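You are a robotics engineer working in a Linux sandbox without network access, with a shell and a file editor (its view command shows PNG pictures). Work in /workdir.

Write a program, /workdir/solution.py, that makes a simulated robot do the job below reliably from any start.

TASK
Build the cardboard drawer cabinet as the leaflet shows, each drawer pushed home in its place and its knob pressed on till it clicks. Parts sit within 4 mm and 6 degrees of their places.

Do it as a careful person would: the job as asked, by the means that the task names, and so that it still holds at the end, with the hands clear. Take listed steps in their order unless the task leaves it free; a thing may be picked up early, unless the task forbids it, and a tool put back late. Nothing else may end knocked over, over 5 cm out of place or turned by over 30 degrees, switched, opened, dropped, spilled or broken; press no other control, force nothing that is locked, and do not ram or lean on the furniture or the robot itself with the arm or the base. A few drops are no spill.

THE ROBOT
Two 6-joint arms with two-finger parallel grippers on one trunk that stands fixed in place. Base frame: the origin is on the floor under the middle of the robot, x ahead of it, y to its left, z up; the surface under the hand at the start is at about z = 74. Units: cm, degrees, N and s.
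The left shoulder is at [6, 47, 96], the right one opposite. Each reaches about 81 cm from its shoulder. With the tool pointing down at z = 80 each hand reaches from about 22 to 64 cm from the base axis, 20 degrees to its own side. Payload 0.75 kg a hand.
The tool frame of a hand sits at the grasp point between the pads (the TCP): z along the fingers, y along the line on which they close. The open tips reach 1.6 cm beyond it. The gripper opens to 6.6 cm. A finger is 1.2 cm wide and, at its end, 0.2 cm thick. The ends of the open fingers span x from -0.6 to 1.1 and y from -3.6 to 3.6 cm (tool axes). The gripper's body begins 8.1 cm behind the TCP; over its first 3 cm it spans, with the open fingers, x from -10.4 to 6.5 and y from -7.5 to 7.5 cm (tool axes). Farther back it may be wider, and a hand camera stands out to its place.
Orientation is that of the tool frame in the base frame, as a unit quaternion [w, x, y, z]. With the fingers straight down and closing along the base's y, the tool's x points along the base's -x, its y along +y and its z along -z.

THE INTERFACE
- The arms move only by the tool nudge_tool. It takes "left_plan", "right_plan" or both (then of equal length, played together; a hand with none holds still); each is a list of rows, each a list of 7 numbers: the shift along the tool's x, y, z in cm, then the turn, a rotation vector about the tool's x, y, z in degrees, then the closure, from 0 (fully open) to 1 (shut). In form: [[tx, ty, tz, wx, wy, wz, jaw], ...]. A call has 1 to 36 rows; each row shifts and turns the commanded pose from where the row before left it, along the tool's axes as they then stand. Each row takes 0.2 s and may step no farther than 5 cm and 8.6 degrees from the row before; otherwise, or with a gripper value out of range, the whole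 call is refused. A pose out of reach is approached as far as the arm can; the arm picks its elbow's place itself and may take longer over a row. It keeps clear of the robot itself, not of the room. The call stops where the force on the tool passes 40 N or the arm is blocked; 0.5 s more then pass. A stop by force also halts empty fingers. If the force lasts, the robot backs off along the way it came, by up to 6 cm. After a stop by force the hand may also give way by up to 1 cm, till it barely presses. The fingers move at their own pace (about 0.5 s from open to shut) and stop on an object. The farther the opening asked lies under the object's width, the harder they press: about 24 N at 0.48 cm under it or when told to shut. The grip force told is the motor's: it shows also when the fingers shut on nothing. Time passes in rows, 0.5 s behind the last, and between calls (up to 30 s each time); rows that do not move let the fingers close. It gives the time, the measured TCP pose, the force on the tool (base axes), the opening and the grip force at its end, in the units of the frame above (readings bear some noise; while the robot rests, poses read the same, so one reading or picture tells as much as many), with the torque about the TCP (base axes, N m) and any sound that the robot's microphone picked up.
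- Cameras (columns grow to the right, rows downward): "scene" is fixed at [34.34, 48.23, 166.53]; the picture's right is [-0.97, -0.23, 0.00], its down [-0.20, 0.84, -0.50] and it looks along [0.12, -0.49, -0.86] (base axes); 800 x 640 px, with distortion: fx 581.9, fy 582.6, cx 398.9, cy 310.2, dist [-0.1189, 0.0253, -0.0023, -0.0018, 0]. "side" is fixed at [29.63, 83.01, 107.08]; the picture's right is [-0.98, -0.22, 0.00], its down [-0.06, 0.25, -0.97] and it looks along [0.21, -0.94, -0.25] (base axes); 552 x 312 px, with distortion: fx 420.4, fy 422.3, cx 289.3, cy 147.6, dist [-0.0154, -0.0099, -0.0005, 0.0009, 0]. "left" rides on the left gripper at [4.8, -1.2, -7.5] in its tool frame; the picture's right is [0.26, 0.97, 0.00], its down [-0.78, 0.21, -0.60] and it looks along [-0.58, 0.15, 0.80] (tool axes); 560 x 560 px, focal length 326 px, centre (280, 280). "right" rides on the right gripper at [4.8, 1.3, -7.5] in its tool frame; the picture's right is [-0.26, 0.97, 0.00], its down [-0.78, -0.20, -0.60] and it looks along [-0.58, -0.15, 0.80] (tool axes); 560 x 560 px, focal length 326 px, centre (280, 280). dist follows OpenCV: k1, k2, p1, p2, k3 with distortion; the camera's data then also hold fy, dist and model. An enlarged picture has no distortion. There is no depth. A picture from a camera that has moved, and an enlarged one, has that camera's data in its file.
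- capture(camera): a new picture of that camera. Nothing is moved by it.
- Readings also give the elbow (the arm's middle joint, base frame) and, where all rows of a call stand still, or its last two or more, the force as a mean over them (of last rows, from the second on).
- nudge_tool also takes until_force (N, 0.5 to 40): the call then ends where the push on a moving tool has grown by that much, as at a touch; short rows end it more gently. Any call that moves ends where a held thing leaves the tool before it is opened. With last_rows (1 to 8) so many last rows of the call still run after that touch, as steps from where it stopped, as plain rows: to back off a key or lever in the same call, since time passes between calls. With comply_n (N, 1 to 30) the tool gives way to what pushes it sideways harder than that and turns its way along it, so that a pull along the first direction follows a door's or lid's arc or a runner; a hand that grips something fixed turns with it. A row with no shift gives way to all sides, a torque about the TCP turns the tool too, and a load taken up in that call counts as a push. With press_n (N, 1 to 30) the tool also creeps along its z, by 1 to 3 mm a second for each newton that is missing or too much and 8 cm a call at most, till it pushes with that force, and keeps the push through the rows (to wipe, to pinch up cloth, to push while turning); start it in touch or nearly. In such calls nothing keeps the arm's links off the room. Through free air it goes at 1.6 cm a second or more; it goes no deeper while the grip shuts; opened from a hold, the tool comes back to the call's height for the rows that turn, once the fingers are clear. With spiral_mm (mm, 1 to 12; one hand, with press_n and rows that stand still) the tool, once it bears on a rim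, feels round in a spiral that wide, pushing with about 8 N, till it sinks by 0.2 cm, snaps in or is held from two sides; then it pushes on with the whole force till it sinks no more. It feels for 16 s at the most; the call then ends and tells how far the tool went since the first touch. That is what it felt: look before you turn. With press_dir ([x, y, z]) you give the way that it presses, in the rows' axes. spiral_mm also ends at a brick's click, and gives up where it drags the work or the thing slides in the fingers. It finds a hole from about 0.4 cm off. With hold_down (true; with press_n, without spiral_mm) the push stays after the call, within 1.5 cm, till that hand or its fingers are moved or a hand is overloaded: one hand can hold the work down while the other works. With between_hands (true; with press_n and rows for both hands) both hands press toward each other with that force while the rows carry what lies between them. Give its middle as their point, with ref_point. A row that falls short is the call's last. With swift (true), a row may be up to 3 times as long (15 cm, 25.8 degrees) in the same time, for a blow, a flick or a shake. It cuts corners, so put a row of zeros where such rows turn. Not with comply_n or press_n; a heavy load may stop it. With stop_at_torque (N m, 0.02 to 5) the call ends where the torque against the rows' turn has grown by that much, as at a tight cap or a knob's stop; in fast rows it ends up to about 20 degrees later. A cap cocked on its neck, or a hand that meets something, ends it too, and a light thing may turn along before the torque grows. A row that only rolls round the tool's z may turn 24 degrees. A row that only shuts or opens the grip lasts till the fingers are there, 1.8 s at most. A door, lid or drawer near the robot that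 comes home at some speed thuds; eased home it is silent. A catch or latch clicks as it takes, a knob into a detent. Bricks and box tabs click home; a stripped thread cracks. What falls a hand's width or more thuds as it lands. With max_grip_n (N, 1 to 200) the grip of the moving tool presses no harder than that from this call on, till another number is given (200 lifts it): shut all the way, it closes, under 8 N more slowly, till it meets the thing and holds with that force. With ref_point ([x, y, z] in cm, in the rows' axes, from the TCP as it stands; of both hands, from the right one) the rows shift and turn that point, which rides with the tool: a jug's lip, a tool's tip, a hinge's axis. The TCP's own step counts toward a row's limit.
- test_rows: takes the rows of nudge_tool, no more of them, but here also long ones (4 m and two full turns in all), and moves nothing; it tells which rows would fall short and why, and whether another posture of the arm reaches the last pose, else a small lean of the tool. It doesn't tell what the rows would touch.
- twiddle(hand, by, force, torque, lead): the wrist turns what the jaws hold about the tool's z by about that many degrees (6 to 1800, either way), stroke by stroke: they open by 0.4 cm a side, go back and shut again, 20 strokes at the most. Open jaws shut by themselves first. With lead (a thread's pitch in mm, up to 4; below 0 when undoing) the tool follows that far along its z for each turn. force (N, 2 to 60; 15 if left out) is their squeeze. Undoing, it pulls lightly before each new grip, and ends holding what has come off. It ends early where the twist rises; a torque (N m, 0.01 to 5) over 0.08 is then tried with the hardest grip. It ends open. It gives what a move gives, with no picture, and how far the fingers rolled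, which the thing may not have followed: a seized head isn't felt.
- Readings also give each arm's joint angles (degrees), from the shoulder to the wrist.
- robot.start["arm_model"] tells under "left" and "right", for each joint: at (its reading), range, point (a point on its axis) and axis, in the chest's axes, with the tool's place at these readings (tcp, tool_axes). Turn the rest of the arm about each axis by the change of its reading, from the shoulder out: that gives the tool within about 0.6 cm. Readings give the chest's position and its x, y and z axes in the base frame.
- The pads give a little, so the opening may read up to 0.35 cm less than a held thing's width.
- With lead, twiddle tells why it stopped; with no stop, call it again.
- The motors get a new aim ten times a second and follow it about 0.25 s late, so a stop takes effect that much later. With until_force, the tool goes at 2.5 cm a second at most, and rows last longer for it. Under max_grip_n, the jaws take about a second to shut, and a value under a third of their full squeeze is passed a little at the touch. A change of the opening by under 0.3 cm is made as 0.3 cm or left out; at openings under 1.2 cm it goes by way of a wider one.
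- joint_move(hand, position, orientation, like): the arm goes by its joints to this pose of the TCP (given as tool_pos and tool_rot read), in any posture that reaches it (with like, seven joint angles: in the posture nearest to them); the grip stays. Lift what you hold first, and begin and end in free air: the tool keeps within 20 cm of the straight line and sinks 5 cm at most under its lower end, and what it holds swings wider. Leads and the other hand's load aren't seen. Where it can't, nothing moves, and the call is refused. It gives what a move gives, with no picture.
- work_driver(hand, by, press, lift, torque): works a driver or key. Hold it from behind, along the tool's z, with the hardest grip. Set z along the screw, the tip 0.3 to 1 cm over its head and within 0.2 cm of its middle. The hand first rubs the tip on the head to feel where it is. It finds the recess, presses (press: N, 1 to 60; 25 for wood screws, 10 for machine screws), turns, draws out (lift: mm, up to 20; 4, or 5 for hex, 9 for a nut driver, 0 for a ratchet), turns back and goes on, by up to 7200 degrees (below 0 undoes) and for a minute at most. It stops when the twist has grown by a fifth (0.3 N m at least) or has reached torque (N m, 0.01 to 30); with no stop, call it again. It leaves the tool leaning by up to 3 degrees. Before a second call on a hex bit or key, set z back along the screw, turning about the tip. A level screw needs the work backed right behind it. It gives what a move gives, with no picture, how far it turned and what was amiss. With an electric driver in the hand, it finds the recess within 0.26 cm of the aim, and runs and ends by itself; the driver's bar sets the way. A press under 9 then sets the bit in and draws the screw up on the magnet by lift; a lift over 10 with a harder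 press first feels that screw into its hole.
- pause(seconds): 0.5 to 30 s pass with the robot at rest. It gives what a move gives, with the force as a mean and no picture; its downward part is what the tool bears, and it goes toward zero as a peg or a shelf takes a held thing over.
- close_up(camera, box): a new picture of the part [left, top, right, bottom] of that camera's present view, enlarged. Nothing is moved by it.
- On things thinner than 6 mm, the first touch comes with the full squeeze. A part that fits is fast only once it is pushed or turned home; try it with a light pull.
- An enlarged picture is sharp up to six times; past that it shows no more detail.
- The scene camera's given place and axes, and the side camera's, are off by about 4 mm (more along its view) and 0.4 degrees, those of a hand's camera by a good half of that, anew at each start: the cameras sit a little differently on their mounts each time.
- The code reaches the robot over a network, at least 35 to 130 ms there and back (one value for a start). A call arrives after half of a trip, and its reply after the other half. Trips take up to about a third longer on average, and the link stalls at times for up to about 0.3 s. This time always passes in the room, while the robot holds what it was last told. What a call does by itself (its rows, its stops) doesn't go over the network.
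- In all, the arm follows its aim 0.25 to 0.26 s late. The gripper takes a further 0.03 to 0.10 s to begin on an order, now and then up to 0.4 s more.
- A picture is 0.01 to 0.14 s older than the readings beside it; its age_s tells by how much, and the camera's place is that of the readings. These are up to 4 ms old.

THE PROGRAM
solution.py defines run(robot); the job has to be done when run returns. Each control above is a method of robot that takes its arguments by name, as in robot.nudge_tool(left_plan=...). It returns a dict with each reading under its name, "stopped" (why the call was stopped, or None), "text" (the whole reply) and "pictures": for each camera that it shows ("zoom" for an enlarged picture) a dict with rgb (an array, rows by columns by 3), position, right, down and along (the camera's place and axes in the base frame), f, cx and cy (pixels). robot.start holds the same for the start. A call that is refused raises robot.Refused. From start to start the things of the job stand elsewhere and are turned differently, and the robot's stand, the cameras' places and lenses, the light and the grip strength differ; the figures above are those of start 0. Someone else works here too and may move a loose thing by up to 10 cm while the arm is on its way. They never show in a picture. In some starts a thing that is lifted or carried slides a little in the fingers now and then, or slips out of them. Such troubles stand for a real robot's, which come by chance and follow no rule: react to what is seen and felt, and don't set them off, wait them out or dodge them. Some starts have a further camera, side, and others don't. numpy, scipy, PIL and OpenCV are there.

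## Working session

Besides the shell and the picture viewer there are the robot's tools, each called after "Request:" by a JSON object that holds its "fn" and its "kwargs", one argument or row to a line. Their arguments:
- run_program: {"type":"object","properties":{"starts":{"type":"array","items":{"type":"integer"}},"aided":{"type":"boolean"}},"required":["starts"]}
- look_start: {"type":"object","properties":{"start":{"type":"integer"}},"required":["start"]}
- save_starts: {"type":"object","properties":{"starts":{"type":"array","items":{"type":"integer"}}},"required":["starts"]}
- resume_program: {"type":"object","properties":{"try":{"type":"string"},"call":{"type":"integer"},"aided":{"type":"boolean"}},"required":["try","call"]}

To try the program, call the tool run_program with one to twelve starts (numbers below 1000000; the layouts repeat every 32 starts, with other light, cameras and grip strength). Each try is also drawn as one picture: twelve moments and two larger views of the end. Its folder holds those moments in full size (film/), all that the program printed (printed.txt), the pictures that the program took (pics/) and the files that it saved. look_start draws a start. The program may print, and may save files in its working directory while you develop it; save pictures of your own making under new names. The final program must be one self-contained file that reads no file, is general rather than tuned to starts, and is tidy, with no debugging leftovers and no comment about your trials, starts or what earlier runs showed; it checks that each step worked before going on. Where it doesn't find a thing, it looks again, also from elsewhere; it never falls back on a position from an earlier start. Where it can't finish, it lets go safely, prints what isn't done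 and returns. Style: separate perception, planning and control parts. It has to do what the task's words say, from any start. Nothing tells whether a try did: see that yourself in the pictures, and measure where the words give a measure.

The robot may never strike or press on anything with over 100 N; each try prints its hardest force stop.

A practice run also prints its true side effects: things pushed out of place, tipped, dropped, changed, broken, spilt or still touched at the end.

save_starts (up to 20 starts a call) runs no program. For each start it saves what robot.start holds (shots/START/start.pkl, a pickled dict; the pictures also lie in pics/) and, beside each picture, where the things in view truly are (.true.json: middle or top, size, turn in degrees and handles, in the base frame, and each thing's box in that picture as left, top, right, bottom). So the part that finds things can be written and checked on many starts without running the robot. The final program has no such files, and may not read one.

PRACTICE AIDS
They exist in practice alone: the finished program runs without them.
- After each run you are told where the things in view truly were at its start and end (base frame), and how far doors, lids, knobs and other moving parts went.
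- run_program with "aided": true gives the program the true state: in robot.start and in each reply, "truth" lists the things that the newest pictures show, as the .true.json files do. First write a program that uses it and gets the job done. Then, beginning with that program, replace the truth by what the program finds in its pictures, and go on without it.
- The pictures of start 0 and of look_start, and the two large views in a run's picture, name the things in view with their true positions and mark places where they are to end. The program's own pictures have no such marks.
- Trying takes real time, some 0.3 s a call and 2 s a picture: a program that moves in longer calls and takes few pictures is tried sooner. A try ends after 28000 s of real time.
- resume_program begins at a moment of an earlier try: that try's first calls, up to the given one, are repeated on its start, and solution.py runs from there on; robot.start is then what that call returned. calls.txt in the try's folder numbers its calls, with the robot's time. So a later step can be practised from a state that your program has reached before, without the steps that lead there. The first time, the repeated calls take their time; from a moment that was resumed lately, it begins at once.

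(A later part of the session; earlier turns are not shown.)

Request:
{"fn": "run_program", "kwargs": {
  "starts": [0,5,12,14,3,21],
  "aided": true
}}

```text
start 0: the program ran to its end; ended at 1466 s after 1171 calls; force stops 0; side effects: none; picture: runs/020_start0/film.png
truly, at the start (base frame, cm): cabinet plinth middle [54.2, -1.8, 75.7], turned 26.0 degrees; cabinet wall middle [53.8, 36.9, 77.4], turned -90.0 degrees; cabinet wall middle [53.8, 33.0, 77.4], turned -90.0 degrees; cabinet wall middle [53.8, 29.1, 77.4], turned -90.0 degrees; cabinet wall middle [53.8, 25.2, 77.4], turned -90.0 degrees; cabinet wall middle [53.8, 21.3, 77.4], turned -90.0 degrees; cabinet wall middle [53.8, 17.4, 77.4], turned -90.0 degrees; cabinet wall middle [53.8, 13.5, 77.4], turned -90.0 degrees; cabinet back middle [63.8, 25.2, 80.5], turned -90.0 degrees; cabinet deck middle [64.1, -28.7, 75.8], turned 102.0 degrees; cabinet roof middle [40.7, 25.2, 76.3], turned -90.0 degrees; wide blue drawer middle [50.9, -39.8, 79.1], turned -88.0 degrees; wide green drawer middle [50.4, -27.8, 79.1], turned -88.0 degrees; narrow red drawer middle [42.6, -34.1, 79.1], turned -88.0 degrees; narrow yellow drawer middle [45.7, -50.2, 78.8], turned -170.0 degrees; narrow white drawer middle [42.3, -23.3, 79.1], turned -127.0 degrees
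truly, at the end (base frame, cm): cabinet plinth middle [50.3, -4.3, 75.7], turned -85.0 degrees; cabinet wall middle [49.5, -3.9, 85.0], turned -85.0 degrees; cabinet wall middle [49.1, 2.5, 85.0], turned -85.0 degrees; cabinet wall middle [48.8, 9.1, 85.0], turned -85.0 degrees; cabinet wall middle [49.2, 15.4, 85.1], turned -85.0 degrees; cabinet wall middle [49.5, -17.4, 75.8], turned 92.0 degrees; cabinet wall middle [49.8, -4.7, 78.8], turned -85.0 degrees; cabinet wall middle [49.1, 5.5, 78.8], turned -85.0 degrees; cabinet back middle [55.2, -3.8, 81.9], turned -85.0 degrees; cabinet deck middle [48.3, 5.7, 82.1], turned -85.0 degrees; cabinet roof middle [49.2, 5.5, 89.3], turned -86.0 degrees; wide blue drawer middle [51.2, 18.5, 78.4], turned -92.0 degrees; wide green drawer middle [48.5, -9.4, 78.6], turned -85.0 degrees; narrow red drawer middle [46.1, 11.9, 84.9], turned -86.0 degrees; narrow yellow drawer middle [46.8, 5.5, 84.8], turned -86.0 degrees; narrow white drawer middle [47.1, -1.0, 84.8], turned -85.0 degrees
Could not set out the plinth this time: the plinth has slipped out of the right hand
Could not fit the blue drawer this time: the right hand shut to 0.0 cm on the blue drawer
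Could not fit the blue drawer this time: the left hand shut to 0.0 cm on the blue drawer
Could not fit the blue drawer this time: the left hand shut to 0.0 cm on the blue drawer
Could not fit the green drawer this time: the right hand shut to 0.0 cm on the green drawer
Could not fit the green drawer this time: the right hand shut to 0.0 cm on the green drawer
Could not fit the green drawer this time: the right hand shut to 0.0 cm on the green drawer
Could not fit the blue knob this time: the knob is not to be seen in the right hand
Could not fit the blue knob this time: the knob is not to be seen in the right hand
Could not fit the blue knob this time: the knob is not to be seen in the right hand
Could not fit the blue knob this time: the knob has slipped out of the right hand
Could not fit the blue knob this time: the knob is not where it was
Could not fit the blue knob this time: the cabinet is nowhere to be seen

start 5: the program ran to its end; ended at 1677 s after 1284 calls; force stops 4, the hardest at 46 N; side effects: cab knob0 is still touched; picture: runs/020_start5/film.png
truly, at the start (base frame, cm): cabinet plinth middle [52.5, -10.8, 75.7], turned 99.0 degrees; cabinet wall middle [48.8, 31.9, 77.4], turned -90.0 degrees; cabinet wall middle [48.8, 28.0, 77.4], turned -90.0 degrees; cabinet wall middle [48.8, 24.1, 77.4], turned -90.0 degrees; cabinet wall middle [48.8, 20.2, 77.4], turned -90.0 degrees; cabinet wall middle [48.8, 16.3, 77.4], turned -90.0 degrees; cabinet wall middle [48.8, 12.4, 77.4], turned -90.0 degrees; cabinet wall middle [48.8, 8.5, 77.4], turned -90.0 degrees; cabinet back middle [58.8, 20.2, 80.5], turned -90.0 degrees; cabinet deck middle [57.8, -46.6, 75.8], turned 98.0 degrees; cabinet roof middle [33.7, 18.0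, 76.3], turned 90.0 degrees; wide blue drawer middle [45.8, -45.8, 79.1], turned -90.0 degrees; wide green drawer middle [45.8, -33.8, 79.1], turned -90.0 degrees; narrow red drawer middle [37.8, -39.8, 79.1], turned -90.0 degrees; narrow yellow drawer middle [37.7, -56.0, 78.8], turned 170.0 degrees; narrow white drawer middle [36.5, -23.1, 78.9], turned 169.0 degrees
truly, at the end (base frame, cm): cabinet plinth middle [50.3, -8.2, 75.7], turned -112.0 degrees; cabinet wall middle [46.2, -17.0, 85.0], turned -112.0 degrees; cabinet wall middle [48.6, -11.1, 85.0], turned -112.0 degrees; cabinet wall middle [51.0, -5.1, 85.0], turned -112.0 degrees; cabinet wall middle [53.4, 0.8, 85.0], turned -112.0 degrees; cabinet wall middle [46.3, -17.0, 78.8], turned 68.0 degrees; cabinet wall middle [49.8, -8.0, 78.8], turned -112.0 degrees; cabinet wall middle [53.5, 0.9, 78.8], turned 68.0 degrees; cabinet back middle [54.5, -10.0, 81.9], turned 68.0 degrees; cabinet deck middle [49.6, -8.0, 82.1], turned -112.0 degrees; cabinet roof middle [50.4, -8.3, 88.8], turned -112.0 degrees; wide blue drawer middle [51.1, -3.2, 78.8], turned -112.0 degrees; wide green drawer middle [47.3, -12.1, 78.6], turned -112.0 degrees; narrow red drawer middle [51.4, -1.7, 84.8], turned -112.0 degrees; narrow yellow drawer middle [48.9, -7.7, 84.8], turned -113.0 degrees; narrow white drawer middle [46.6, -13.6, 84.8], turned -112.0 degrees
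Could not set out the plinth this time: the plinth is not where it was
Could not set out the plinth this time: the plinth is not where it was
Could not fit the lower wall 1 this time: the wall lies otherwise than it seemed
Could not fit the lower wall 1 this time: a pose is out of the left arm's reach
Could not fit the upper wall 3 this time: the wall lies otherwise than it seemed
Could not fit the blue drawer this time: the right hand shut to 0.0 cm on the blue drawer
Could not fit the yellow drawer this time: the right arm finds no way
Could not fit the yellow drawer this time: the right arm finds no way
Could not fit the yellow drawer this time: the right arm finds no way
Could not fit the blue knob this time: the hand does not stay on the roof
Could not fit the blue knob this time: the hand does not stay on the roof
Could not fit the blue knob this time: the hand does not stay on the roof
Could not fit the blue knob this time: the left arm was stopped: stopped in row 4 (right hand): the force on the tool passed its limit at 42 N (the readings are from after the stop); the commanded pose is now the measured one
Could not fit the blue knob this time: there is no way to move the knob
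Could not fit the blue knob this time: there is no way to move the knob

start 12: the program ran to its end; ended at 2060 s after 1480 calls; force stops 3, the hardest at 43 N; side effects: cab knob1 is still touched; picture: runs/020_start12/film.png
truly, at the start (base frame, cm): cabinet plinth middle [51.9, -4.7, 75.7], turned -139.0 degrees; cabinet wall middle [51.8, 35.8, 77.4], turned -87.0 degrees; cabinet wall middle [52.0, 31.9, 77.4], turned -87.0 degrees; cabinet wall middle [52.2, 28.0, 77.4], turned -87.0 degrees; cabinet wall middle [52.4, 24.2, 77.4], turned -87.0 degrees; cabinet wall middle [52.6, 20.3, 77.4], turned -87.0 degrees; cabinet wall middle [52.8, 16.4, 77.4], turned -87.0 degrees; cabinet wall middle [53.0, 12.5, 77.4], turned -87.0 degrees; cabinet back middle [62.4, 24.7, 80.5], turned -87.0 degrees; cabinet deck middle [65.5, -42.2, 75.8], turned -78.0 degrees; cabinet roof middle [39.3, 23.5, 76.3], turned -87.0 degrees; wide blue drawer middle [50.8, -40.8, 79.1], turned -90.0 degrees; wide green drawer middle [50.8, -28.8, 79.1], turned -90.0 degrees; narrow red drawer middle [42.8, -34.8, 79.1], turned -90.0 degrees; narrow yellow drawer middle [44.0, -55.9, 76.5], turned -89.0 degrees; narrow white drawer middle [42.8, -25.6, 79.1], turned -90.0 degrees
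truly, at the end (base frame, cm): cabinet plinth middle [55.6, -2.5, 75.7], turned -115.0 degrees; cabinet wall middle [51.5, -11.2, 85.0], turned -115.0 degrees; cabinet wall middle [54.2, -5.4, 85.0], turned -115.0 degrees; cabinet wall middle [56.8, 0.5, 85.0], turned -115.0 degrees; cabinet wall middle [59.6, 6.2, 85.0], turned -115.0 degrees; cabinet wall middle [51.1, -11.1, 78.8], turned 65.0 degrees; cabinet wall middle [55.1, -2.3, 78.8], turned -115.0 degrees; cabinet wall middle [59.1, 6.4, 78.8], turned -115.0 degrees; cabinet back middle [59.9, -4.4, 81.9], turned -115.0 degrees; cabinet deck middle [55.2, -2.4, 82.1], turned -115.0 degrees; cabinet roof middle [55.4, -2.3, 89.1], turned -115.0 degrees; wide blue drawer middle [56.6, 2.3, 78.7], turned -115.0 degrees; wide green drawer middle [52.1, -6.0, 78.6], turned -115.0 degrees; narrow red drawer middle [56.5, 4.0, 84.8], turned -113.0 degrees; narrow yellow drawer middle [54.3, -2.0, 84.8], turned -114.0 degrees; narrow white drawer middle [51.7, -7.7, 84.8], turned -115.0 degrees
Could not straighten the roof this time: the roof does not sit in its place
Could not fit the blue knob this time: the right arm was stopped: stopped in row 2 (left hand): the force on the tool passed its limit at 42 N (the readings are from after the stop); the commanded pose is now the measured one
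Could not fit the blue knob this time: the hand does not stay on the roof
Could not fit the blue knob this time: the hand does not stay on the roof
Could not fit the blue knob this time: the knob has slipped out of the right hand
Could not straighten the roof this time: the left arm finds no way
Could not straighten the roof this time: the roof does not sit in its place
Could not fit the blue knob this time: the hand does not stay on the roof
Could not fit the blue knob this time: the hand does not stay on the roof

start 14: the program ran to its end; ended at 1238 s after 1074 calls; force stops 0; side effects: cab top is still touched; picture: runs/020_start14/film.png
truly, at the start (base frame, cm): cabinet plinth middle [50.6, -3.4, 75.7], turned -69.0 degrees; cabinet wall middle [48.3, 36.9, 77.4], turned -87.0 degrees; cabinet wall middle [48.5, 33.0, 77.4], turned -87.0 degrees; cabinet wall middle [48.7, 29.1, 77.4], turned -87.0 degrees; cabinet wall middle [48.8, 25.2, 77.4], turned -87.0 degrees; cabinet wall middle [49.0, 21.3, 77.4], turned -87.0 degrees; cabinet wall middle [49.2, 17.4, 77.4], turned -87.0 degrees; cabinet wall middle [49.4, 13.5, 77.4], turned -87.0 degrees; cabinet back middle [58.8, 25.7, 80.5], turned -87.0 degrees; cabinet deck middle [60.7, -35.8, 75.8], turned 175.0 degrees; cabinet roof middle [36.6, 26.6, 76.3], turned 92.0 degrees; wide blue drawer middle [44.5, -42.0, 79.1], turned -97.0 degrees; wide green drawer middle [46.0, -30.1, 79.1], turned -97.0 degrees; narrow red drawer middle [36.2, -17.5, 78.5], turned -28.0 degrees; narrow yellow drawer middle [35.7, -46.8, 79.1], turned -161.0 degrees; narrow white drawer middle [37.2, -36.3, 79.1], turned -61.0 degrees
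truly, at the end (base frame, cm): cabinet plinth middle [50.4, -1.6, 75.7], turned -90.0 degrees; cabinet wall middle [50.1, -11.2, 85.0], turned -90.0 degrees; cabinet wall middle [50.1, -4.8, 85.0], turned -90.0 degrees; cabinet wall middle [50.2, 1.6, 85.0], turned -90.0 degrees; cabinet wall middle [50.1, 8.1, 85.0], turned -90.0 degrees; cabinet wall middle [50.1, -11.2, 78.8], turned -90.0 degrees; cabinet wall middle [49.9, -1.6, 78.8], turned -90.0 degrees; cabinet wall middle [50.1, 8.0, 78.8], turned -90.0 degrees; cabinet back middle [55.0, -1.5, 81.9], turned -90.0 degrees; cabinet deck middle [49.9, -1.6, 82.1], turned -90.0 degrees; cabinet roof middle [51.0, -1.5, 88.9], turned -90.0 degrees; wide blue drawer middle [49.3, 3.3, 78.6], turned -90.0 degrees; wide green drawer middle [49.3, -6.3, 78.6], turned -90.0 degrees; narrow red drawer middle [49.4, 4.9, 84.8], turned -90.0 degrees; narrow yellow drawer middle [46.8, -1.4, 84.8], turned -90.0 degrees; narrow white drawer middle [37.2, -36.3, 79.1], turned -61.0 degrees
Could not fit the roof this time: the roof does not go in
Could not fit the roof this time: the roof does not go in
Could not fit the roof this time: the roof does not go in
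Could not fit the roof this time: a pose is out of the right arm's reach
Could not push the blue drawer home this time: the left arm finds no way

start 3: the program ran to its end; ended at 2001 s after 1433 calls; force stops 1, the hardest at 41 N; side effects: cab knob1 is still touched; picture: runs/020_start3/film.png
truly, at the start (base frame, cm): cabinet plinth middle [47.0, -4.0, 75.7], turned 168.0 degrees; cabinet wall middle [47.1, 36.2, 77.4], turned -92.0 degrees; cabinet wall middle [47.0, 32.3, 77.4], turned -92.0 degrees; cabinet wall middle [46.8, 28.4, 77.4], turned -92.0 degrees; cabinet wall middle [46.6, 24.5, 77.4], turned -92.0 degrees; cabinet wall middle [46.5, 20.6, 77.4], turned -92.0 degrees; cabinet wall middle [46.3, 16.7, 77.4], turned -92.0 degrees; cabinet wall middle [46.1, 12.8, 77.4], turned -92.0 degrees; cabinet back middle [56.6, 24.0, 80.5], turned -92.0 degrees; cabinet deck middle [61.2, -34.6, 75.8], turned 167.0 degrees; cabinet roof middle [33.5, 25.0, 76.3], turned -92.0 degrees; wide blue drawer middle [45.8, -40.8, 79.1], turned -90.0 degrees; wide green drawer middle [45.8, -28.8, 79.1], turned -90.0 degrees; narrow red drawer middle [36.6, -30.6, 79.1], turned 12.0 degrees; narrow yellow drawer middle [37.8, -44.0, 79.1], turned -90.0 degrees; narrow white drawer middle [35.5, -14.0, 76.5], turned 104.0 degrees
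truly, at the end (base frame, cm): cabinet plinth middle [51.1, -2.3, 75.7], turned -91.0 degrees; cabinet wall middle [49.6, -11.8, 85.0], turned -89.0 degrees; cabinet wall middle [49.6, -5.4, 85.0], turned -90.0 degrees; cabinet wall middle [49.6, 1.0, 85.0], turned -90.0 degrees; cabinet wall middle [49.6, 7.4, 85.0], turned -90.0 degrees; cabinet wall middle [50.5, -11.8, 78.8], turned -91.0 degrees; cabinet wall middle [50.6, -2.2, 78.8], turned -91.0 degrees; cabinet wall middle [50.7, 7.4, 78.8], turned -91.0 degrees; cabinet back middle [55.7, -2.4, 81.9], turned -91.0 degrees; cabinet deck middle [49.4, -2.2, 82.1], turned -90.0 degrees; cabinet roof middle [63.5, -5.9, 75.8], turned -98.0 degrees; wide blue drawer middle [47.9, -48.5, 77.2], turned -103.0 degrees; wide green drawer middle [49.0, -7.0, 78.6], turned -90.0 degrees; narrow red drawer middle [48.8, 4.1, 84.8], turned -89.0 degrees; narrow yellow drawer middle [48.8, -2.3, 84.8], turned -90.0 degrees; narrow white drawer middle [48.9, -8.8, 84.8], turned -89.0 degrees
Could not fit the blue drawer this time: the right hand shut to 0.0 cm on the blue drawer
Could not fit the blue drawer this time: the right hand shut to 0.0 cm on the blue drawer
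Could not push the blue drawer home this time: the left arm finds no way
Could not push the green drawer home this time: the left arm finds no way
Could not fit the white drawer this time: the white drawer lies otherwise than it seemed
Could not fit the white drawer this time: the white drawer has slipped out of the left hand
Could not fit the white drawer this time: the right hand shut to 4.1 cm on the white drawer
Could not fit the white drawer this time: the white drawer lies otherwise than it seemed
Could not fit the white drawer this time: the left hand shut to 0.0 cm on the white drawer
Could not fit the blue knob this time: the hand does not stay on the roof
Could not fit the blue knob this time: the knob is not where it was
Could not push the blue drawer home this time: the cabinet is not where it was
Could not push the blue drawer home this time: the blue drawer is not to be seen
Could not push the blue drawer home this time: the blue drawer is not to be seen
Could not push the blue drawer home this time: the blue drawer is not to be seen
Could not fit the blue knob this time: the hand does not stay on the roof
Could not fit the blue knob this time: the hand does not stay on the roof
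Could not fit the blue knob this time: the hand does not stay on the roof
Could not fit the blue knob this time: the hand does not stay on the roof

start 21: the program ran to its end; ended at 125 s after 38 calls; force stops 0; side effects: none; picture: runs/020_start21/film.png
truly, at the start (base frame, cm): cabinet plinth middle [54.0, -9.4, 75.7], turned 45.0 degrees; cabinet wall middle [48.7, 32.3, 77.4], turned -90.0 degrees; cabinet wall middle [48.7, 28.4, 77.4], turned -90.0 degrees; cabinet wall middle [48.7, 24.5, 77.4], turned -90.0 degrees; cabinet wall middle [48.7, 20.6, 77.4], turned -90.0 degrees; cabinet wall middle [48.7, 16.7, 77.4], turned -90.0 degrees; cabinet wall middle [48.7, 12.8, 77.4], turned -90.0 degrees; cabinet wall middle [48.7, 8.9, 77.4], turned -90.0 degrees; cabinet back middle [58.7, 20.6, 80.5], turned -90.0 degrees; cabinet deck middle [60.9, -45.6, 75.8], turned -95.0 degrees; cabinet roof middle [35.6, 20.7, 76.3], turned -90.0 degrees; wide blue drawer middle [45.5, -46.0, 79.1], turned 74.0 degrees; wide green drawer middle [45.4, -34.9, 79.1], turned -88.0 degrees; narrow red drawer middle [37.6, -41.1, 79.1], turned -88.0 degrees; narrow yellow drawer middle [37.9, -50.3, 79.1], turned -88.0 degrees; narrow white drawer middle [31.0, -24.4, 78.5], turned -90.0 degrees
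truly, at the end (base frame, cm): cabinet plinth middle [54.0, -9.4, 75.7], turned 45.0 degrees; cabinet wall middle [48.7, 32.3, 77.4], turned -90.0 degrees; cabinet wall middle [48.7, 28.4, 77.4], turned -90.0 degrees; cabinet wall middle [48.7, 24.5, 77.4], turned -90.0 degrees; cabinet wall middle [48.7, 20.6, 77.4], turned -90.0 degrees; cabinet wall middle [48.7, 16.7, 77.4], turned -90.0 degrees; cabinet wall middle [48.7, 12.8, 77.4], turned -90.0 degrees; cabinet wall middle [48.7, 8.9, 77.4], turned -90.0 degrees; cabinet back middle [58.7, 20.6, 80.5], turned -90.0 degrees; cabinet deck middle [60.9, -45.6, 75.8], turned -95.0 degrees; cabinet roof middle [35.6, 20.7, 76.3], turned -90.0 degrees; wide blue drawer middle [45.5, -46.0, 79.1], turned 74.0 degrees; wide green drawer middle [45.4, -34.9, 79.1], turned -88.0 degrees; narrow red drawer middle [37.6, -41.1, 79.1], turned -88.0 degrees; narrow yellow drawer middle [37.9, -50.3, 79.1], turned -88.0 degrees; narrow white drawer middle [31.0, -24.4, 78.5], turned -90.0 degrees
Could not set out the plinth this time: there is no room to build in
Could not set out the plinth this time: there is no room to build in
Could not set out the plinth this time: there is no room to build in
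Could not set out the plinth this time: there is no room to build in
Could not set out the plinth this time: there is no room to build in
Could not set out the plinth this time: there is no room to build in
```

```bash
cd /workdir; tail -qn1 runs/020_start*/log.txt; sed -n '/== blue knob/,$p' runs/020_start5/log.txt | grep -vE "^   #|TRUTH|surprise" | cut -c1-190 | head -34
```

```text
END t=1466 calls=1171 real=3272
END t=2060 calls=1480 real=5234
END t=1238 calls=1074 real=2784
END t=125 calls=38 real=367
END t=2001 calls=1433 real=4660
END t=1676 calls=1284 real=3897
== blue knob t=1458 call=1134 real=3228
  route pick r w1.72 tilt45 c0.8F | fit r w1.72 tilt52 c1.0 0.7s
  route pick r w1.72 tilt45 c0.8F | fit r w1.72 tilt52 c1.0 0.4s
 pick knob  t=1458 call=1134 real=3229
    settle 0.13 -> 0.13 in 0
    settle 0.08 -> 0.08 in 0
  close_on right knob  t=1472 call=1139 real=3257
    shut 1.62 of 1.72 off [ 0.05  0.   -0.05]
  route fit r w1.72 tilt53 c1.1 0.2s
 fit knob blue knob  t=1475 call=1142 real=3266
  post_watcher  knob  t=1494 call=1144 real=3316
    watcher ['left', 'right'] [34. 19. 86.]
    settle 0.16 -> 0.06 in 4
 holding_down  t=1506 call=1156 real=3356
    bear left lead [ 0.   1.2  0.8  3.8  1.  -0. ] moved [-0.02  0.19 -0.1 ] turned [-0.5  1.7  2.4] F [-1.6, 0.0, 15.0]
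    bear left lead [ 0.   2.5  1.8  8.3  2.2 -0. ] moved [-0.04  0.45 -0.21] turned [-1.6  3.7  5.4] F [0.9, -3.5, 26.2]
   t=1517 left STOP stopped in row 4 (left hand): the force on the tool passed its limit at 43 N (the readings are from after the stop); the commanded pose is now the measured one 
    bear left lead [-0.   3.9  2.7 12.8  3.4 -0. ] moved [ 0.08  0.8  -0.08] turned [-2.6  5.6  8.1] F [-1.2, 0.9, -0.9]
!! SETBACK the hand does not stay on the roof t=1517 call=1163
    bear left lead [0. 0. 0. 0. 0. 0.] moved [-0.19 -0.12  0.04] turned [ 0.1 -0.1 -0.2] F [1.6, -0.7, 0.0]
  BELIEF back[0.12 0.09 0.04] green[-0.02 -0.06  0.15] white[-0.   -0.09 -0.04] red[0.06 0.01 0.03] roof[ 0.05  0.11 -0.08] deck[0.06 0.04 0.02] blue[ 0.07 -0.05  0.13] yellow[ 0.08 -0.11  0
== blue knob t=1521 call=1165 real=3396
  route fit r w1.72 tilt53 c4.1 0.2s
 fit knob blue knob  t=1521 call=1165 real=3396
  post_watcher  knob  t=1522 call=1166 real=3398
    watcher ['left', 'right'] [33. 19. 87.]
    settle 0.29 -> 0.11 in 2
    settle 0.13 -> 0.08 in 3
 holding_down  t=1540 call=1181 real=3451
    bear left lead [ 0.   1.2  0.8  4.   1.  -0. ] moved [ 0.01  0.34 -0.11] turned [-0.5  1.9  2.5] F [-2.7, 1.6, 12.6]
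    bear left lead [-0.   2.5  1.8  8.7  2.1 -0. ] moved [ 0.03  0.72 -0.24] turned [-1.6  4.3  5. ] F [-1.5, 0.1, 28.9]
   t=1550 left STOP stopped in row 4 (left hand): the force on the tool passed its limit at 46 N (the readings are from after the stop); the commanded pose is now the measured one 
    bear left lead [-0.   3.9  2.7 13.3  3.3 -0. ] moved [-0.07  0.85 -0.08] turned [-2.2  5.8  7.6] F [-2.1, 0.5, 0.4]
!! SETBACK the hand does not stay on the roof t=1550 call=1188
```

```bash
cd /workdir; wc -l src/*.py dev/hooks.py; ls runs | tail -20
```

```text
   235 src/a_geometry.py
   257 src/b_parts.py
   279 src/c_edges.py
   267 src/d_belief.py
   261 src/e1_search.py
   189 src/e2_eyes.py
   103 src/e_search.py
    90 src/f_kinematics.py
    56 src/g2_site.py
   432 src/g_planner.py
   155 src/h_control.py
   112 src/i_motion.py
   130 src/j_scout.py
   313 src/k2_fitting.py
   118 src/k_skills.py
   140 src/l_job.py
   158 dev/hooks.py
  3295 total
013_start14
013_start5
014_start0
014_start12
014_start14
014_start5
015_start0
016_start0
017_start0
017_start12
017_start14
017_start5
018_start0
019_start0
020_start0
020_start12
020_start14
020_start21
020_start3
020_start5
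```

```bash
cd /workdir; cat src/l_job.py
```

```text
from k2_fitting import *  # dev

# =============================================================================
# The job
# =============================================================================

ATTEMPTS, TOUCH_UPS = 14, 6


@dataclass
class Task:
    name: str
    action: object
    touch_up: bool = False


class Job:
    def __init__(self, robot):
        self.robot = robot
        world = self.world = World({side: Arm(robot, side) for side in ("left", "right")}, robot.start)
        world.table = Table()
        self.eyes, self.planner = Eyes(robot, world), Planner(world)
        self.motion = Motion(world, self.planner)
        self.scout = Scout(world, self.eyes, self.planner, self.motion)
        self.skills = Skills(world, self.eyes, self.planner, self.motion, self.scout)
        self.shunned, self.tries = [], collections.Counter()
        self.surveyed, self.site, self.checked = False, None, False

    def survey(self):
        self.scout.survey()
        self.surveyed = True

    def carry(self, thing, plan):
        """Follows the route that plan() gives, planned anew after each step, up to its last stroke, which it returns."""
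        for _ in range(8):
            route = plan()
            if route is None:
                thing.misses += thing.loose
                raise Setback(f"there is no way to move the {thing.kind.name}")
            action, strokes = route[0].action, route[0].strokes
            if action == "fit":
                return strokes[0]
            with self.blaming(strokes[-1].grasp):
                if action == "pick":
                    self.skills.pick(thing, *strokes)
                elif action == "hand over":
                    self.skills.hand_over(thing, *strokes)
                else:
                    self.skills.put_down(thing, strokes[0])
            if action == "pick" and not thing.certain:
                self.skills.tell_direction(strokes[0].hand)
        raise Setback(f"the {thing.kind.name} gets nowhere")

    @contextlib.contextmanager
    def blaming(self, grasp):
        """If what is done within fails, the grasp is less likely to be chosen again."""
        self.shunned.append(grasp)
        yield
        self.shunned.pop()

    def set_plinth(self):
        plinth = self.world.plinth
        site = choose_site(self.world, self.planner)
        if site is None:
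            raise Setback("there is no room to build in")
        if not plinth.loose or gap_between(site, plinth.pose)[0] > 1e-3:
            self.skills.put_down(plinth, self.carry(plinth, lambda: self.planner.route_to_rest(plinth, site, self.shunned)))
        self.site = site

    def part_for(self, place):
        """The part that is in a hand already, else the nearest one that can be brought to the place."""
        world = self.world
        for hand in world.hands.values():
            if hand.load is not None and hand.load.kind is place.kind:
                return hand.load
            if hand.load is not None:
                self.skills.set_aside(hand)
        if not world.loose(place.kind):
            self.scout.hunt(place.kind)
        parts = sorted(world.loose(place.kind), key=lambda thing: np.linalg.norm(thing.middle - world.plinth.middle))
        return next((thing for thing in parts[:-1] if self.planner.route_to_place(thing, place, self.shunned)), parts[-1])

    def fill(self, place):
        thing = self.part_for(place)
        stroke = self.carry(thing, lambda: self.planner.route_to_place(thing, place, self.shunned))
        with self.blaming(stroke.hand.grasp):
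            self.skills.fit(thing, place, stroke)

    def check(self):
        self.skills.look_over()
        self.checked = True

    def tasks(self):
        """What is still to be done as things now stand, the most pressing first."""
        world, skills, tasks = self.world, self.skills, []
        if not self.surveyed:
            return [Task("find the parts", self.survey), Task("build the cabinet", None)]
        if self.site is None or (not world.built() and gap_between(self.site, world.plinth.pose)[0] > 3):
            tasks.append(Task("set out the plinth", self.set_plinth))
        for thing in world.built() if all(hand.load is None for hand in world.hands.values()) else ():
            if thing.kind is ROOF and abs(offset_of(thing)[1]) > 0.24:
                tasks.append(Task("straighten the roof", functools.partial(skills.straighten, thing), True))
            if thing.kind in DRAWERS.values() and offset_of(thing)[1] < -0.2:
                tasks.append(Task(f"push the {thing.place.name} home", functools.partial(skills.push_home, thing), True))
        tasks += [Task(f"fit the {place.name}", functools.partial(self.fill, place)) for place in LEAFLET if world.part_at(place.name) is None]
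        return tasks if self.checked else tasks + [Task("check the cabinet", self.check)]

    def work(self):
        """Does one task after the other. A touch-up that keeps failing is left; any other task that does ends the work."""
        while task := next((task for task in self.tasks() if not task.touch_up or self.tries[task.name] < TOUCH_UPS), None):
            if self.tries[task.name] == ATTEMPTS:
                break
            self.attempt(task.name, task.action)

    def attempt(self, name, action):
        self.tries[name] += 1
        self.checked = False
        try:
            if self.surveyed:
                self.scout.make_sure()
            action()
        except (Setback, self.robot.Refused) as setback:
            print(f"Could not {name} this time: {setback}")

    def wind_up(self):
        """Leaves the hands empty and clear, and says what is not done."""
        for hand in self.world.hands.values():
            with contextlib.suppress(Setback):
                if hand.load is not None:
                    self.skills.set_aside(hand)
            with contextlib.suppress(Setback):
                self.motion.park(hand)
        undone = [task.name for task in self.tasks()]
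        print("Not done: " + ", ".join(undone) if undone else "The cabinet is built.")


def run(robot):
    job = Job(robot)
    job.work()
    job.wind_up()
```

```bash
cd /workdir; cat src/k2_fitting.py
```

```text
from k_skills import *  # dev

# =============================================================================
# Control, part 5: fitting the parts into the cabinet
# =============================================================================

SHIFT_TOLERANCE, TURN_TOLERANCE = 0.36, 4.5
HOLDING_FORCE, PRESSING_FORCES = 27.0, (3, 6, 9, 12, 15, 18, 22)


class Insertion:
    """A held part on its way into its place. Points are shifts from that place, in its host's axes."""

    def __init__(self, thing, place, host, stroke, cameras):
        self.thing, self.place, self.host, self.stroke, self.cameras = thing, place, host, stroke, cameras
        self.hand = stroke.hand
        self.look, self.gate, self.release = np.array(stroke.entry[1:])
        self.way = np.rint(unit(self.release - self.gate))
        ahead = apply(stroke.part, thing.kind.points) @ self.way
        self.front = thing.kind.points[ahead > ahead.max() - 0.5].mean(0)

    @property
    def direction(self):
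        return self.host.pose[:3, :3] @ self.way

    @property
    def gauge(self):
        """What counts when aiming: where the part's leading end is across the way."""
        return gauge(apply(self.thing.local, self.front), np.clip(0.7 * self.thing.shape.radius, 1.5, 6), self.direction @ self.hand.pose[:3, :3])

    def tool_at(self, point):
        return self.host.pose @ pose(point) @ self.stroke.part @ inverse(self.thing.local)

    def miss(self, point):
        """The shift that would bring the part's leading end to the point."""
        return point + apply(self.stroke.part - inverse(self.host.pose) @ self.thing.pose, self.front)

    def across(self, shift):
        return shift - (shift @ self.way) * self.way

    def short_of(self, point):
        """How far the part, or one end of it, is still short of the point."""
        points = self.thing.kind.points
        return np.max((apply(pose(point) @ self.stroke.part, points) - apply(inverse(self.host.pose) @ self.thing.pose, points)) @ self.way)


class Skills(Handling):
    def look_at_work(self, cameras, *things):
        """New views of the things, with the cabinet's frame measured in them."""
        world = self.world
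        views = self.eyes.shots(cameras, things)
        found = [self.eyes.measure(views, world.plinth, shifting_leeway(world.plinth))]
        found += [self.eyes.measure(views, part, 4 * play_of(part)) for part in world.frame()]
        if found[0] is False and not any(found):
            world.plinth.misses += 1
            raise Setback("the cabinet is not where it was")
        return views

    def compare(self, hand, host, cameras, slide=0.04, swing=0.5):
        """Measures the held part and what it goes onto in the same pictures."""
        hand.load.loosen(grip_doubt(hand.load, slide, swing, 0.4 * swing))
        views = self.look_at_work(cameras, hand.load, host)
        if host.kind in DRAWERS.values():
            self.eyes.measure(views, host, 4 * play_of(host))
        if not self.measure_load(hand, views):
            self.study_load(hand)

    def post_watcher(self, stroke, thing, T):
        """Brings the other hand to where it sees a part at T, at the stroke's end; returns the cameras to work with."""
        watcher = self.planner.other(stroke.hand)
        angles = self.planner.watching(watcher, stroke, thing, T)
        if angles is not None and (np.abs(angles - watcher.angles).max() < DEG or self.motion.try_to_go(watcher, angles, FULL_OPENING)):
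            return [watcher.side, stroke.hand.side]
        self.motion.park(watcher)
        return [stroke.hand.side, *self.eyes.fixed]

    def line_up(self, thing, place, stroke):
        """Brings the part before its place, on a stroke for the way that it really lies in the fingers."""
        hand, world, host = stroke.hand, self.world, self.world.host_of(place)
        for _ in range(3):
            self.motion.go(hand, stroke.angles[0])
            cameras = self.post_watcher(stroke, thing, host.pose @ pose(stroke.entry[2]) @ stroke.part)
            self.compare(hand, host, cameras + self.eyes.fixed, 0.1, 1.2)
            held = replace(hand.grasp, pose=inverse(thing.local))
            strokes = list(itertools.islice(fittings(hand, place, host.pose, world.obstacles([thing]), world.table, [held]), 12))
            if not strokes:
                break
            stroke = min(strokes, key=lambda stroke: stroke.cost + 3 * np.abs(stroke.angles[0] - hand.angles).max())
            distance, angle = gap_between(hand.pose, hand.arm.kinematics.tool(stroke.angles[0]))
            if distance < 2.5 and angle < 12:
                return Insertion(thing, place, host, stroke, cameras)
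        raise Setback(f"the {thing.kind.name} does not go in as it is held")

    def aim(self, insertion, point, within=0.07):
        """Brings the part to a point in free air, and looks again as long as that takes more than a small correction."""
        hand = insertion.hand
        for _ in range(3):
            self.compare(hand, insertion.host, insertion.cameras)
            T, front = insertion.tool_at(point()), apply(insertion.thing.local, insertion.front)
            astray = np.linalg.norm(np.cross(apply(T, front) - apply(hand.pose, front), insertion.direction))
            self.motion.reach(hand, T, within, insertion.gauge)
            if astray < 4 * within:
                break

    def advance(self, insertion, point):
        """Moves the part, sideways first, on to a point, touching as it may, and measures where it has got to."""
        sideways = insertion.across(insertion.miss(point))
        first = [insertion.tool_at(point - 0.8 * (insertion.miss(point) - sideways))] if np.linalg.norm(sideways) > 0.15 else []
        self.motion.glide(insertion.hand, *first, insertion.tool_at(point), pace=0.12, free=False)
        self.world.jostle([insertion.host])
        self.compare(insertion.hand, insertion.host, insertion.cameras + ["scene"], 0.12, 2.0)

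    def work_in(self, insertion, point, slack=0.3, tries=3):
        """Advances the part to a point. Where it is caught, it is eased back toward its way and a little beyond. Returns whether it got there."""
        ease = np.zeros(3)
        for _ in range(tries):
            self.advance(insertion, point + ease)
            if insertion.miss(point) @ insertion.way < slack:
                return True
            ease = np.clip(ease + 0.6 * insertion.across(insertion.miss(point)), -0.35, 0.35)
        return False

    def lean_of_back(self):
        """How far the back's top edge stands off its line."""
        back = self.world.part_at("back")
        corners = apply(back.local, back.shape.vertices)
        return Y * (corners[corners[:, 2] > UPPER_FLOOR, 1].mean() - BACK_LINE)

    def lower(self, insertion):
        """Sets a wall or the back into its slot. Once well between the rails, it sinks home by itself when let go."""
        gate, release = insertion.gate, insertion.release
        self.aim(insertion, lambda: gate)
        if not self.work_in(insertion, gate - 1.05 * Z, 0.35):
            return False
        self.work_in(insertion, release - 0.12 * Z, 0.4, 2)
        return insertion.short_of(release) < gate[2] - 0.7

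    def cover(self, insertion):
        """Sets the deck or the roof on the walls. The roof first catches the back's top edge and then sets it upright."""
        gate, release, is_roof = insertion.gate, insertion.release, insertion.thing.kind is ROOF
        self.aim(insertion, lambda: gate + is_roof * self.lean_of_back())
        if not self.work_in(insertion, gate - 0.95 * Z + is_roof * self.lean_of_back()):
            return False
        self.work_in(insertion, release - 0.12 * Z, 0.3, 2)
        return insertion.short_of(release) < 0.45

    def slide(self, insertion):
        """Guides a drawer between its rails, a little above the floor, and sets it down part of the way in."""
        gate, release = insertion.gate, insertion.release
        self.aim(insertion, lambda: gate)
        self.aim(insertion, lambda: gate + (0, 1.0, -0.1))
        if not all(self.work_in(insertion, gate + (0, depth, -0.15)) for depth in (2.0, 2.9, 4.2)):
            return False
        self.advance(insertion, release + 0.15 * Z)
        return insertion.short_of(release) < 1.2

    def press(self, insertion):
        """Puts a knob on its peg and presses it till it clicks, while the other hand holds the cabinet down."""
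        hand, gate, clicks = insertion.hand, insertion.gate, insertion.hand.arm.clicks
        self.aim(insertion, lambda: gate - 0.3 * Y)
        with self.holding_down(insertion):
            for _ in range(8):
                self.aim(insertion, lambda: gate, 0.04)
                self.advance(insertion, -0.25 * Y)
                if hand.arm.clicks == clicks and insertion.short_of(insertion.release) < PEG_LENGTH - 0.12:
                    with self.motion.pushing(hand, apply(insertion.thing.local, insertion.front)) as push:
                        for force in PRESSING_FORCES:
                            if not push(force * insertion.direction) or hand.arm.clicks > clicks:
                                break
                if hand.arm.clicks > clicks:
                    break
                self.motion.glide(hand, insertion.tool_at(gate - 0.2 * Y), pace=0.12, free=False)
            else:
                return False
            self.compare(hand, insertion.host, insertion.cameras, 0.12, 2.0)
            self.leave(insertion)
        return True

    @contextlib.contextmanager
    def holding_down(self, insertion):
        """Lets the other hand's shut fingers press on the front of the roof."""
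        hand, roof = self.planner.other(insertion.hand), self.world.part_at("roof")
        stroke = self.planner.holding(hand, roof, insertion.stroke, insertion.thing.middle)
        if stroke is None or not self.motion.try_to_go(hand, stroke.angles[0], 0.0):
            raise Setback("the cabinet cannot be held down")
        self.look_at_work([hand.side], roof)
        T = roof.pose @ stroke.grasp.pose
        self.motion.glide(hand, lifted(T, 1.0 * Z))
        self.motion.glide(hand, lifted(T, -0.4 * Z), pace=0.1, free=False)
        insertion.cameras = [insertion.hand.side, hand.side, *self.eyes.fixed]
        try:
            with self.motion.pushing(hand, FINGERTIP) as push:
                if not all(push(-share * HOLDING_FORCE * Z) for share in (0.3, 0.65, 1.0)):
                    raise Setback("the hand does not stay on the roof")
                self.world.jostle([insertion.host])
                yield
        finally:
            self.motion.glide(hand, lifted(hand.pose, 1.5 * Z), stroke.hand.arm.kinematics.tool(stroke.angles[0]), free=False)

    def leave(self, insertion):
        insertion.thing.detach(insertion.host, np.zeros((6, 6)))
        self.let_go(insertion.hand)
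        self.back_off(insertion.hand)

    def fit(self, thing, place, stroke):
        insertion = self.line_up(thing, place, stroke)
        hand, look, gate = insertion.hand, insertion.look, insertion.gate
        insert = {WALL: self.lower, BACK: self.lower, DECK: self.cover, ROOF: self.cover, KNOB: self.press}.get(thing.kind, self.slide)
        for _ in range(3):
            self.motion.glide(hand, insertion.tool_at(look), insertion.tool_at((look + gate) / 2))
            if insert(insertion):
                break
            way_out = insertion.short_of(insertion.release) + gate @ insertion.way - insertion.release @ insertion.way
            self.motion.glide(hand, lifted(hand.pose, (min(way_out, 0) - 0.5) * insertion.direction), pace=0.15, free=False)
        else:
            raise Setback(f"the {thing.kind.name} does not go in")
        if hand.load is not None:
            self.leave(insertion)
        self.inspect(thing, place, insertion.stroke.part, insertion.cameras)

    def inspect(self, thing, place, T, cameras):
        """Measures a part that was let go in the cabinet. It counts as built if it lies at T, or is a drawer on its way there."""
        world, host, middle = self.world, self.world.host_of(place), pose(thing.shape.middle)
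        is_drawer = thing.kind in DRAWERS.values()
        thing.place = None
        world.jostle([host])
        thing.reset(host, shift(y=((thing.local - T) @ middle)[1, 3]) @ T, carried(spread(0.12, 1.5), inverse(middle)))
        leeway = carried(spread(0.6, 7), inverse(middle))
        found = self.eyes.measure(self.look_at_work(cameras + self.eyes.fixed, thing, host), thing, leeway)
        off = ((thing.local - T) @ middle)[:3, 3]
        sliding = 5.0 if is_drawer else 0.7 if thing.kind in (BACK, ROOF) else 0.3 if thing.kind is WALL else 0.0
        seated = np.linalg.norm(off / (SHIFT_TOLERANCE + sliding * Y)) < 1 and gap_between(T, thing.local)[1] < TURN_TOLERANCE + 2 * (thing.kind is BACK)
        if thing.kind is not KNOB and not (found and seated):
            thing.detach(None, leeway / 9)
            thing.misses = 0 if found else 1
            raise Setback(f"the {place.name} does not sit in its place")
        thing.place, thing.firm = place, thing.kind in (WALL, KNOB)
        if thing.firm:
            thing.reset(host, T, np.zeros((6, 6)))
        world.rebuild()

    def push_home(self, drawer):
        """Pushes a drawer's front, with a fingertip on either side of its peg, till it is home and no farther."""
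        world, place, host, short = self.world, drawer.place, drawer.parent, max(-offset_of(drawer)[1], 0.6)
        pushing = replace(place, entries=[[(0, -short - 3.5, 1.0), (0, -short - 2, 0), (0, -short - 1, 0), (0, 0, 0)]])
        options = [next(fittings(hand, pushing, host.pose, world.obstacles([drawer]), world.table, PUSHES), None) for hand in world.hands.values()]
        stroke = min(filter(None, options), key=lambda stroke: stroke.cost + np.abs(stroke.angles[0] - stroke.hand.angles).max(), default=None)
        if stroke is None:
            raise Setback(f"no hand can push the {place.name} home")
        hand = stroke.hand

        def tool_at(point):
            return host.pose @ pose(point) @ place.pose @ stroke.grasp.pose

        def still_out():
            if not self.eyes.measure(self.look_at_work(cameras, drawer, host), drawer, 4 * play_of(drawer)):
                raise Setback(f"the {place.name} is not to be seen")
            return -offset_of(drawer)[1]

        self.motion.go(hand, stroke.angles[0], stroke.grasp.opening)
        cameras = self.post_watcher(stroke, drawer, drawer.pose)
        for point in pushing.entries[0][1:3]:
            still_out()
            self.motion.reach(hand, tool_at(point), 0.12)
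        T = tool_at(-0.55 * Y)
        for _ in range(5):
            self.motion.glide(hand, T, pace=0.12, free=False)
            touched = (inverse(host.pose) @ hand.pose @ inverse(stroke.grasp.pose) - place.pose)[1, 3]
            drawer.local = shift(y=max(min(touched, 0) - offset_of(drawer)[1], 0)) @ drawer.local
            world.jostle([drawer])
            left = still_out()
            if left < 0.13:
                break
            T = lifted(hand.pose, (left - 0.03) * host.pose[:3, 1])
        self.back_off(hand)
        self.inspect(drawer, place, place.pose, cameras)

    def straighten(self, roof):
        """Takes the roof by its handle and shifts it to its place, which also sets the back upright."""
        world, place = self.world, roof.place
        handles = [grasp for grasp in ROOF.grasps if grasp.pose[2, 3] > 2]
        options = [next(picks(hand, ROOF, roof.pose, world.obstacles([roof]), world.table, handles), None) for hand in world.hands.values()]
        stroke = min(filter(None, options), key=lambda stroke: stroke.cost, default=None)
        if stroke is None:
            raise Setback("no hand can take the roof's handle")
        hand, grasp = stroke.hand, stroke.grasp
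        self.motion.go(hand, stroke.angles[0], grasp.opening)
        cameras = self.post_watcher(stroke, roof, roof.pose)
        for distance in (2.5, 0.0):
            self.look_at_work(cameras, roof)
            self.motion.reach(hand, roof.pose @ grasp.pose @ shift(z=-distance), 0.12)
        self.close_on(hand, roof, grasp)
        roof.place = None
        insertion = Insertion(roof, place, world.plinth, replace(stroke, part=place.pose, entry=place.entries[0]), cameras)
        self.compare(hand, world.plinth, cameras, 0.1, 1.2)
        self.advance(insertion, insertion.release + 0.05 * Z)
        self.leave(insertion)
        self.inspect(roof, place, place.pose, cameras)

    def look_over(self):
        """Measures the frame and the drawers once more, from afar and from the front."""
        world, plinth = self.world, self.world.plinth
        drawers = [thing for thing in world.built() if thing.kind in DRAWERS.values()]
        self.scout.clear_view()
        world.jostle(drawers)
        for hand in world.hands.values():
            toward = heading(-plinth.pose[:3, 1]) + (-50 if hand.side == "left" else 50)
            angles = self.planner.viewpoint(hand, apply(plinth.pose, (0, -3, 8)), 28, (toward - 15, toward, toward + 15), (30, 40, 50))
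            cameras = [hand.side] if angles is not None and self.motion.try_to_go(hand, angles) else []
            views = self.look_at_work(cameras + self.eyes.fixed, plinth, *world.frame())
            for drawer in drawers:
                self.eyes.measure(views, drawer, 9 * play_of(drawer))
            self.motion.park(hand)
```

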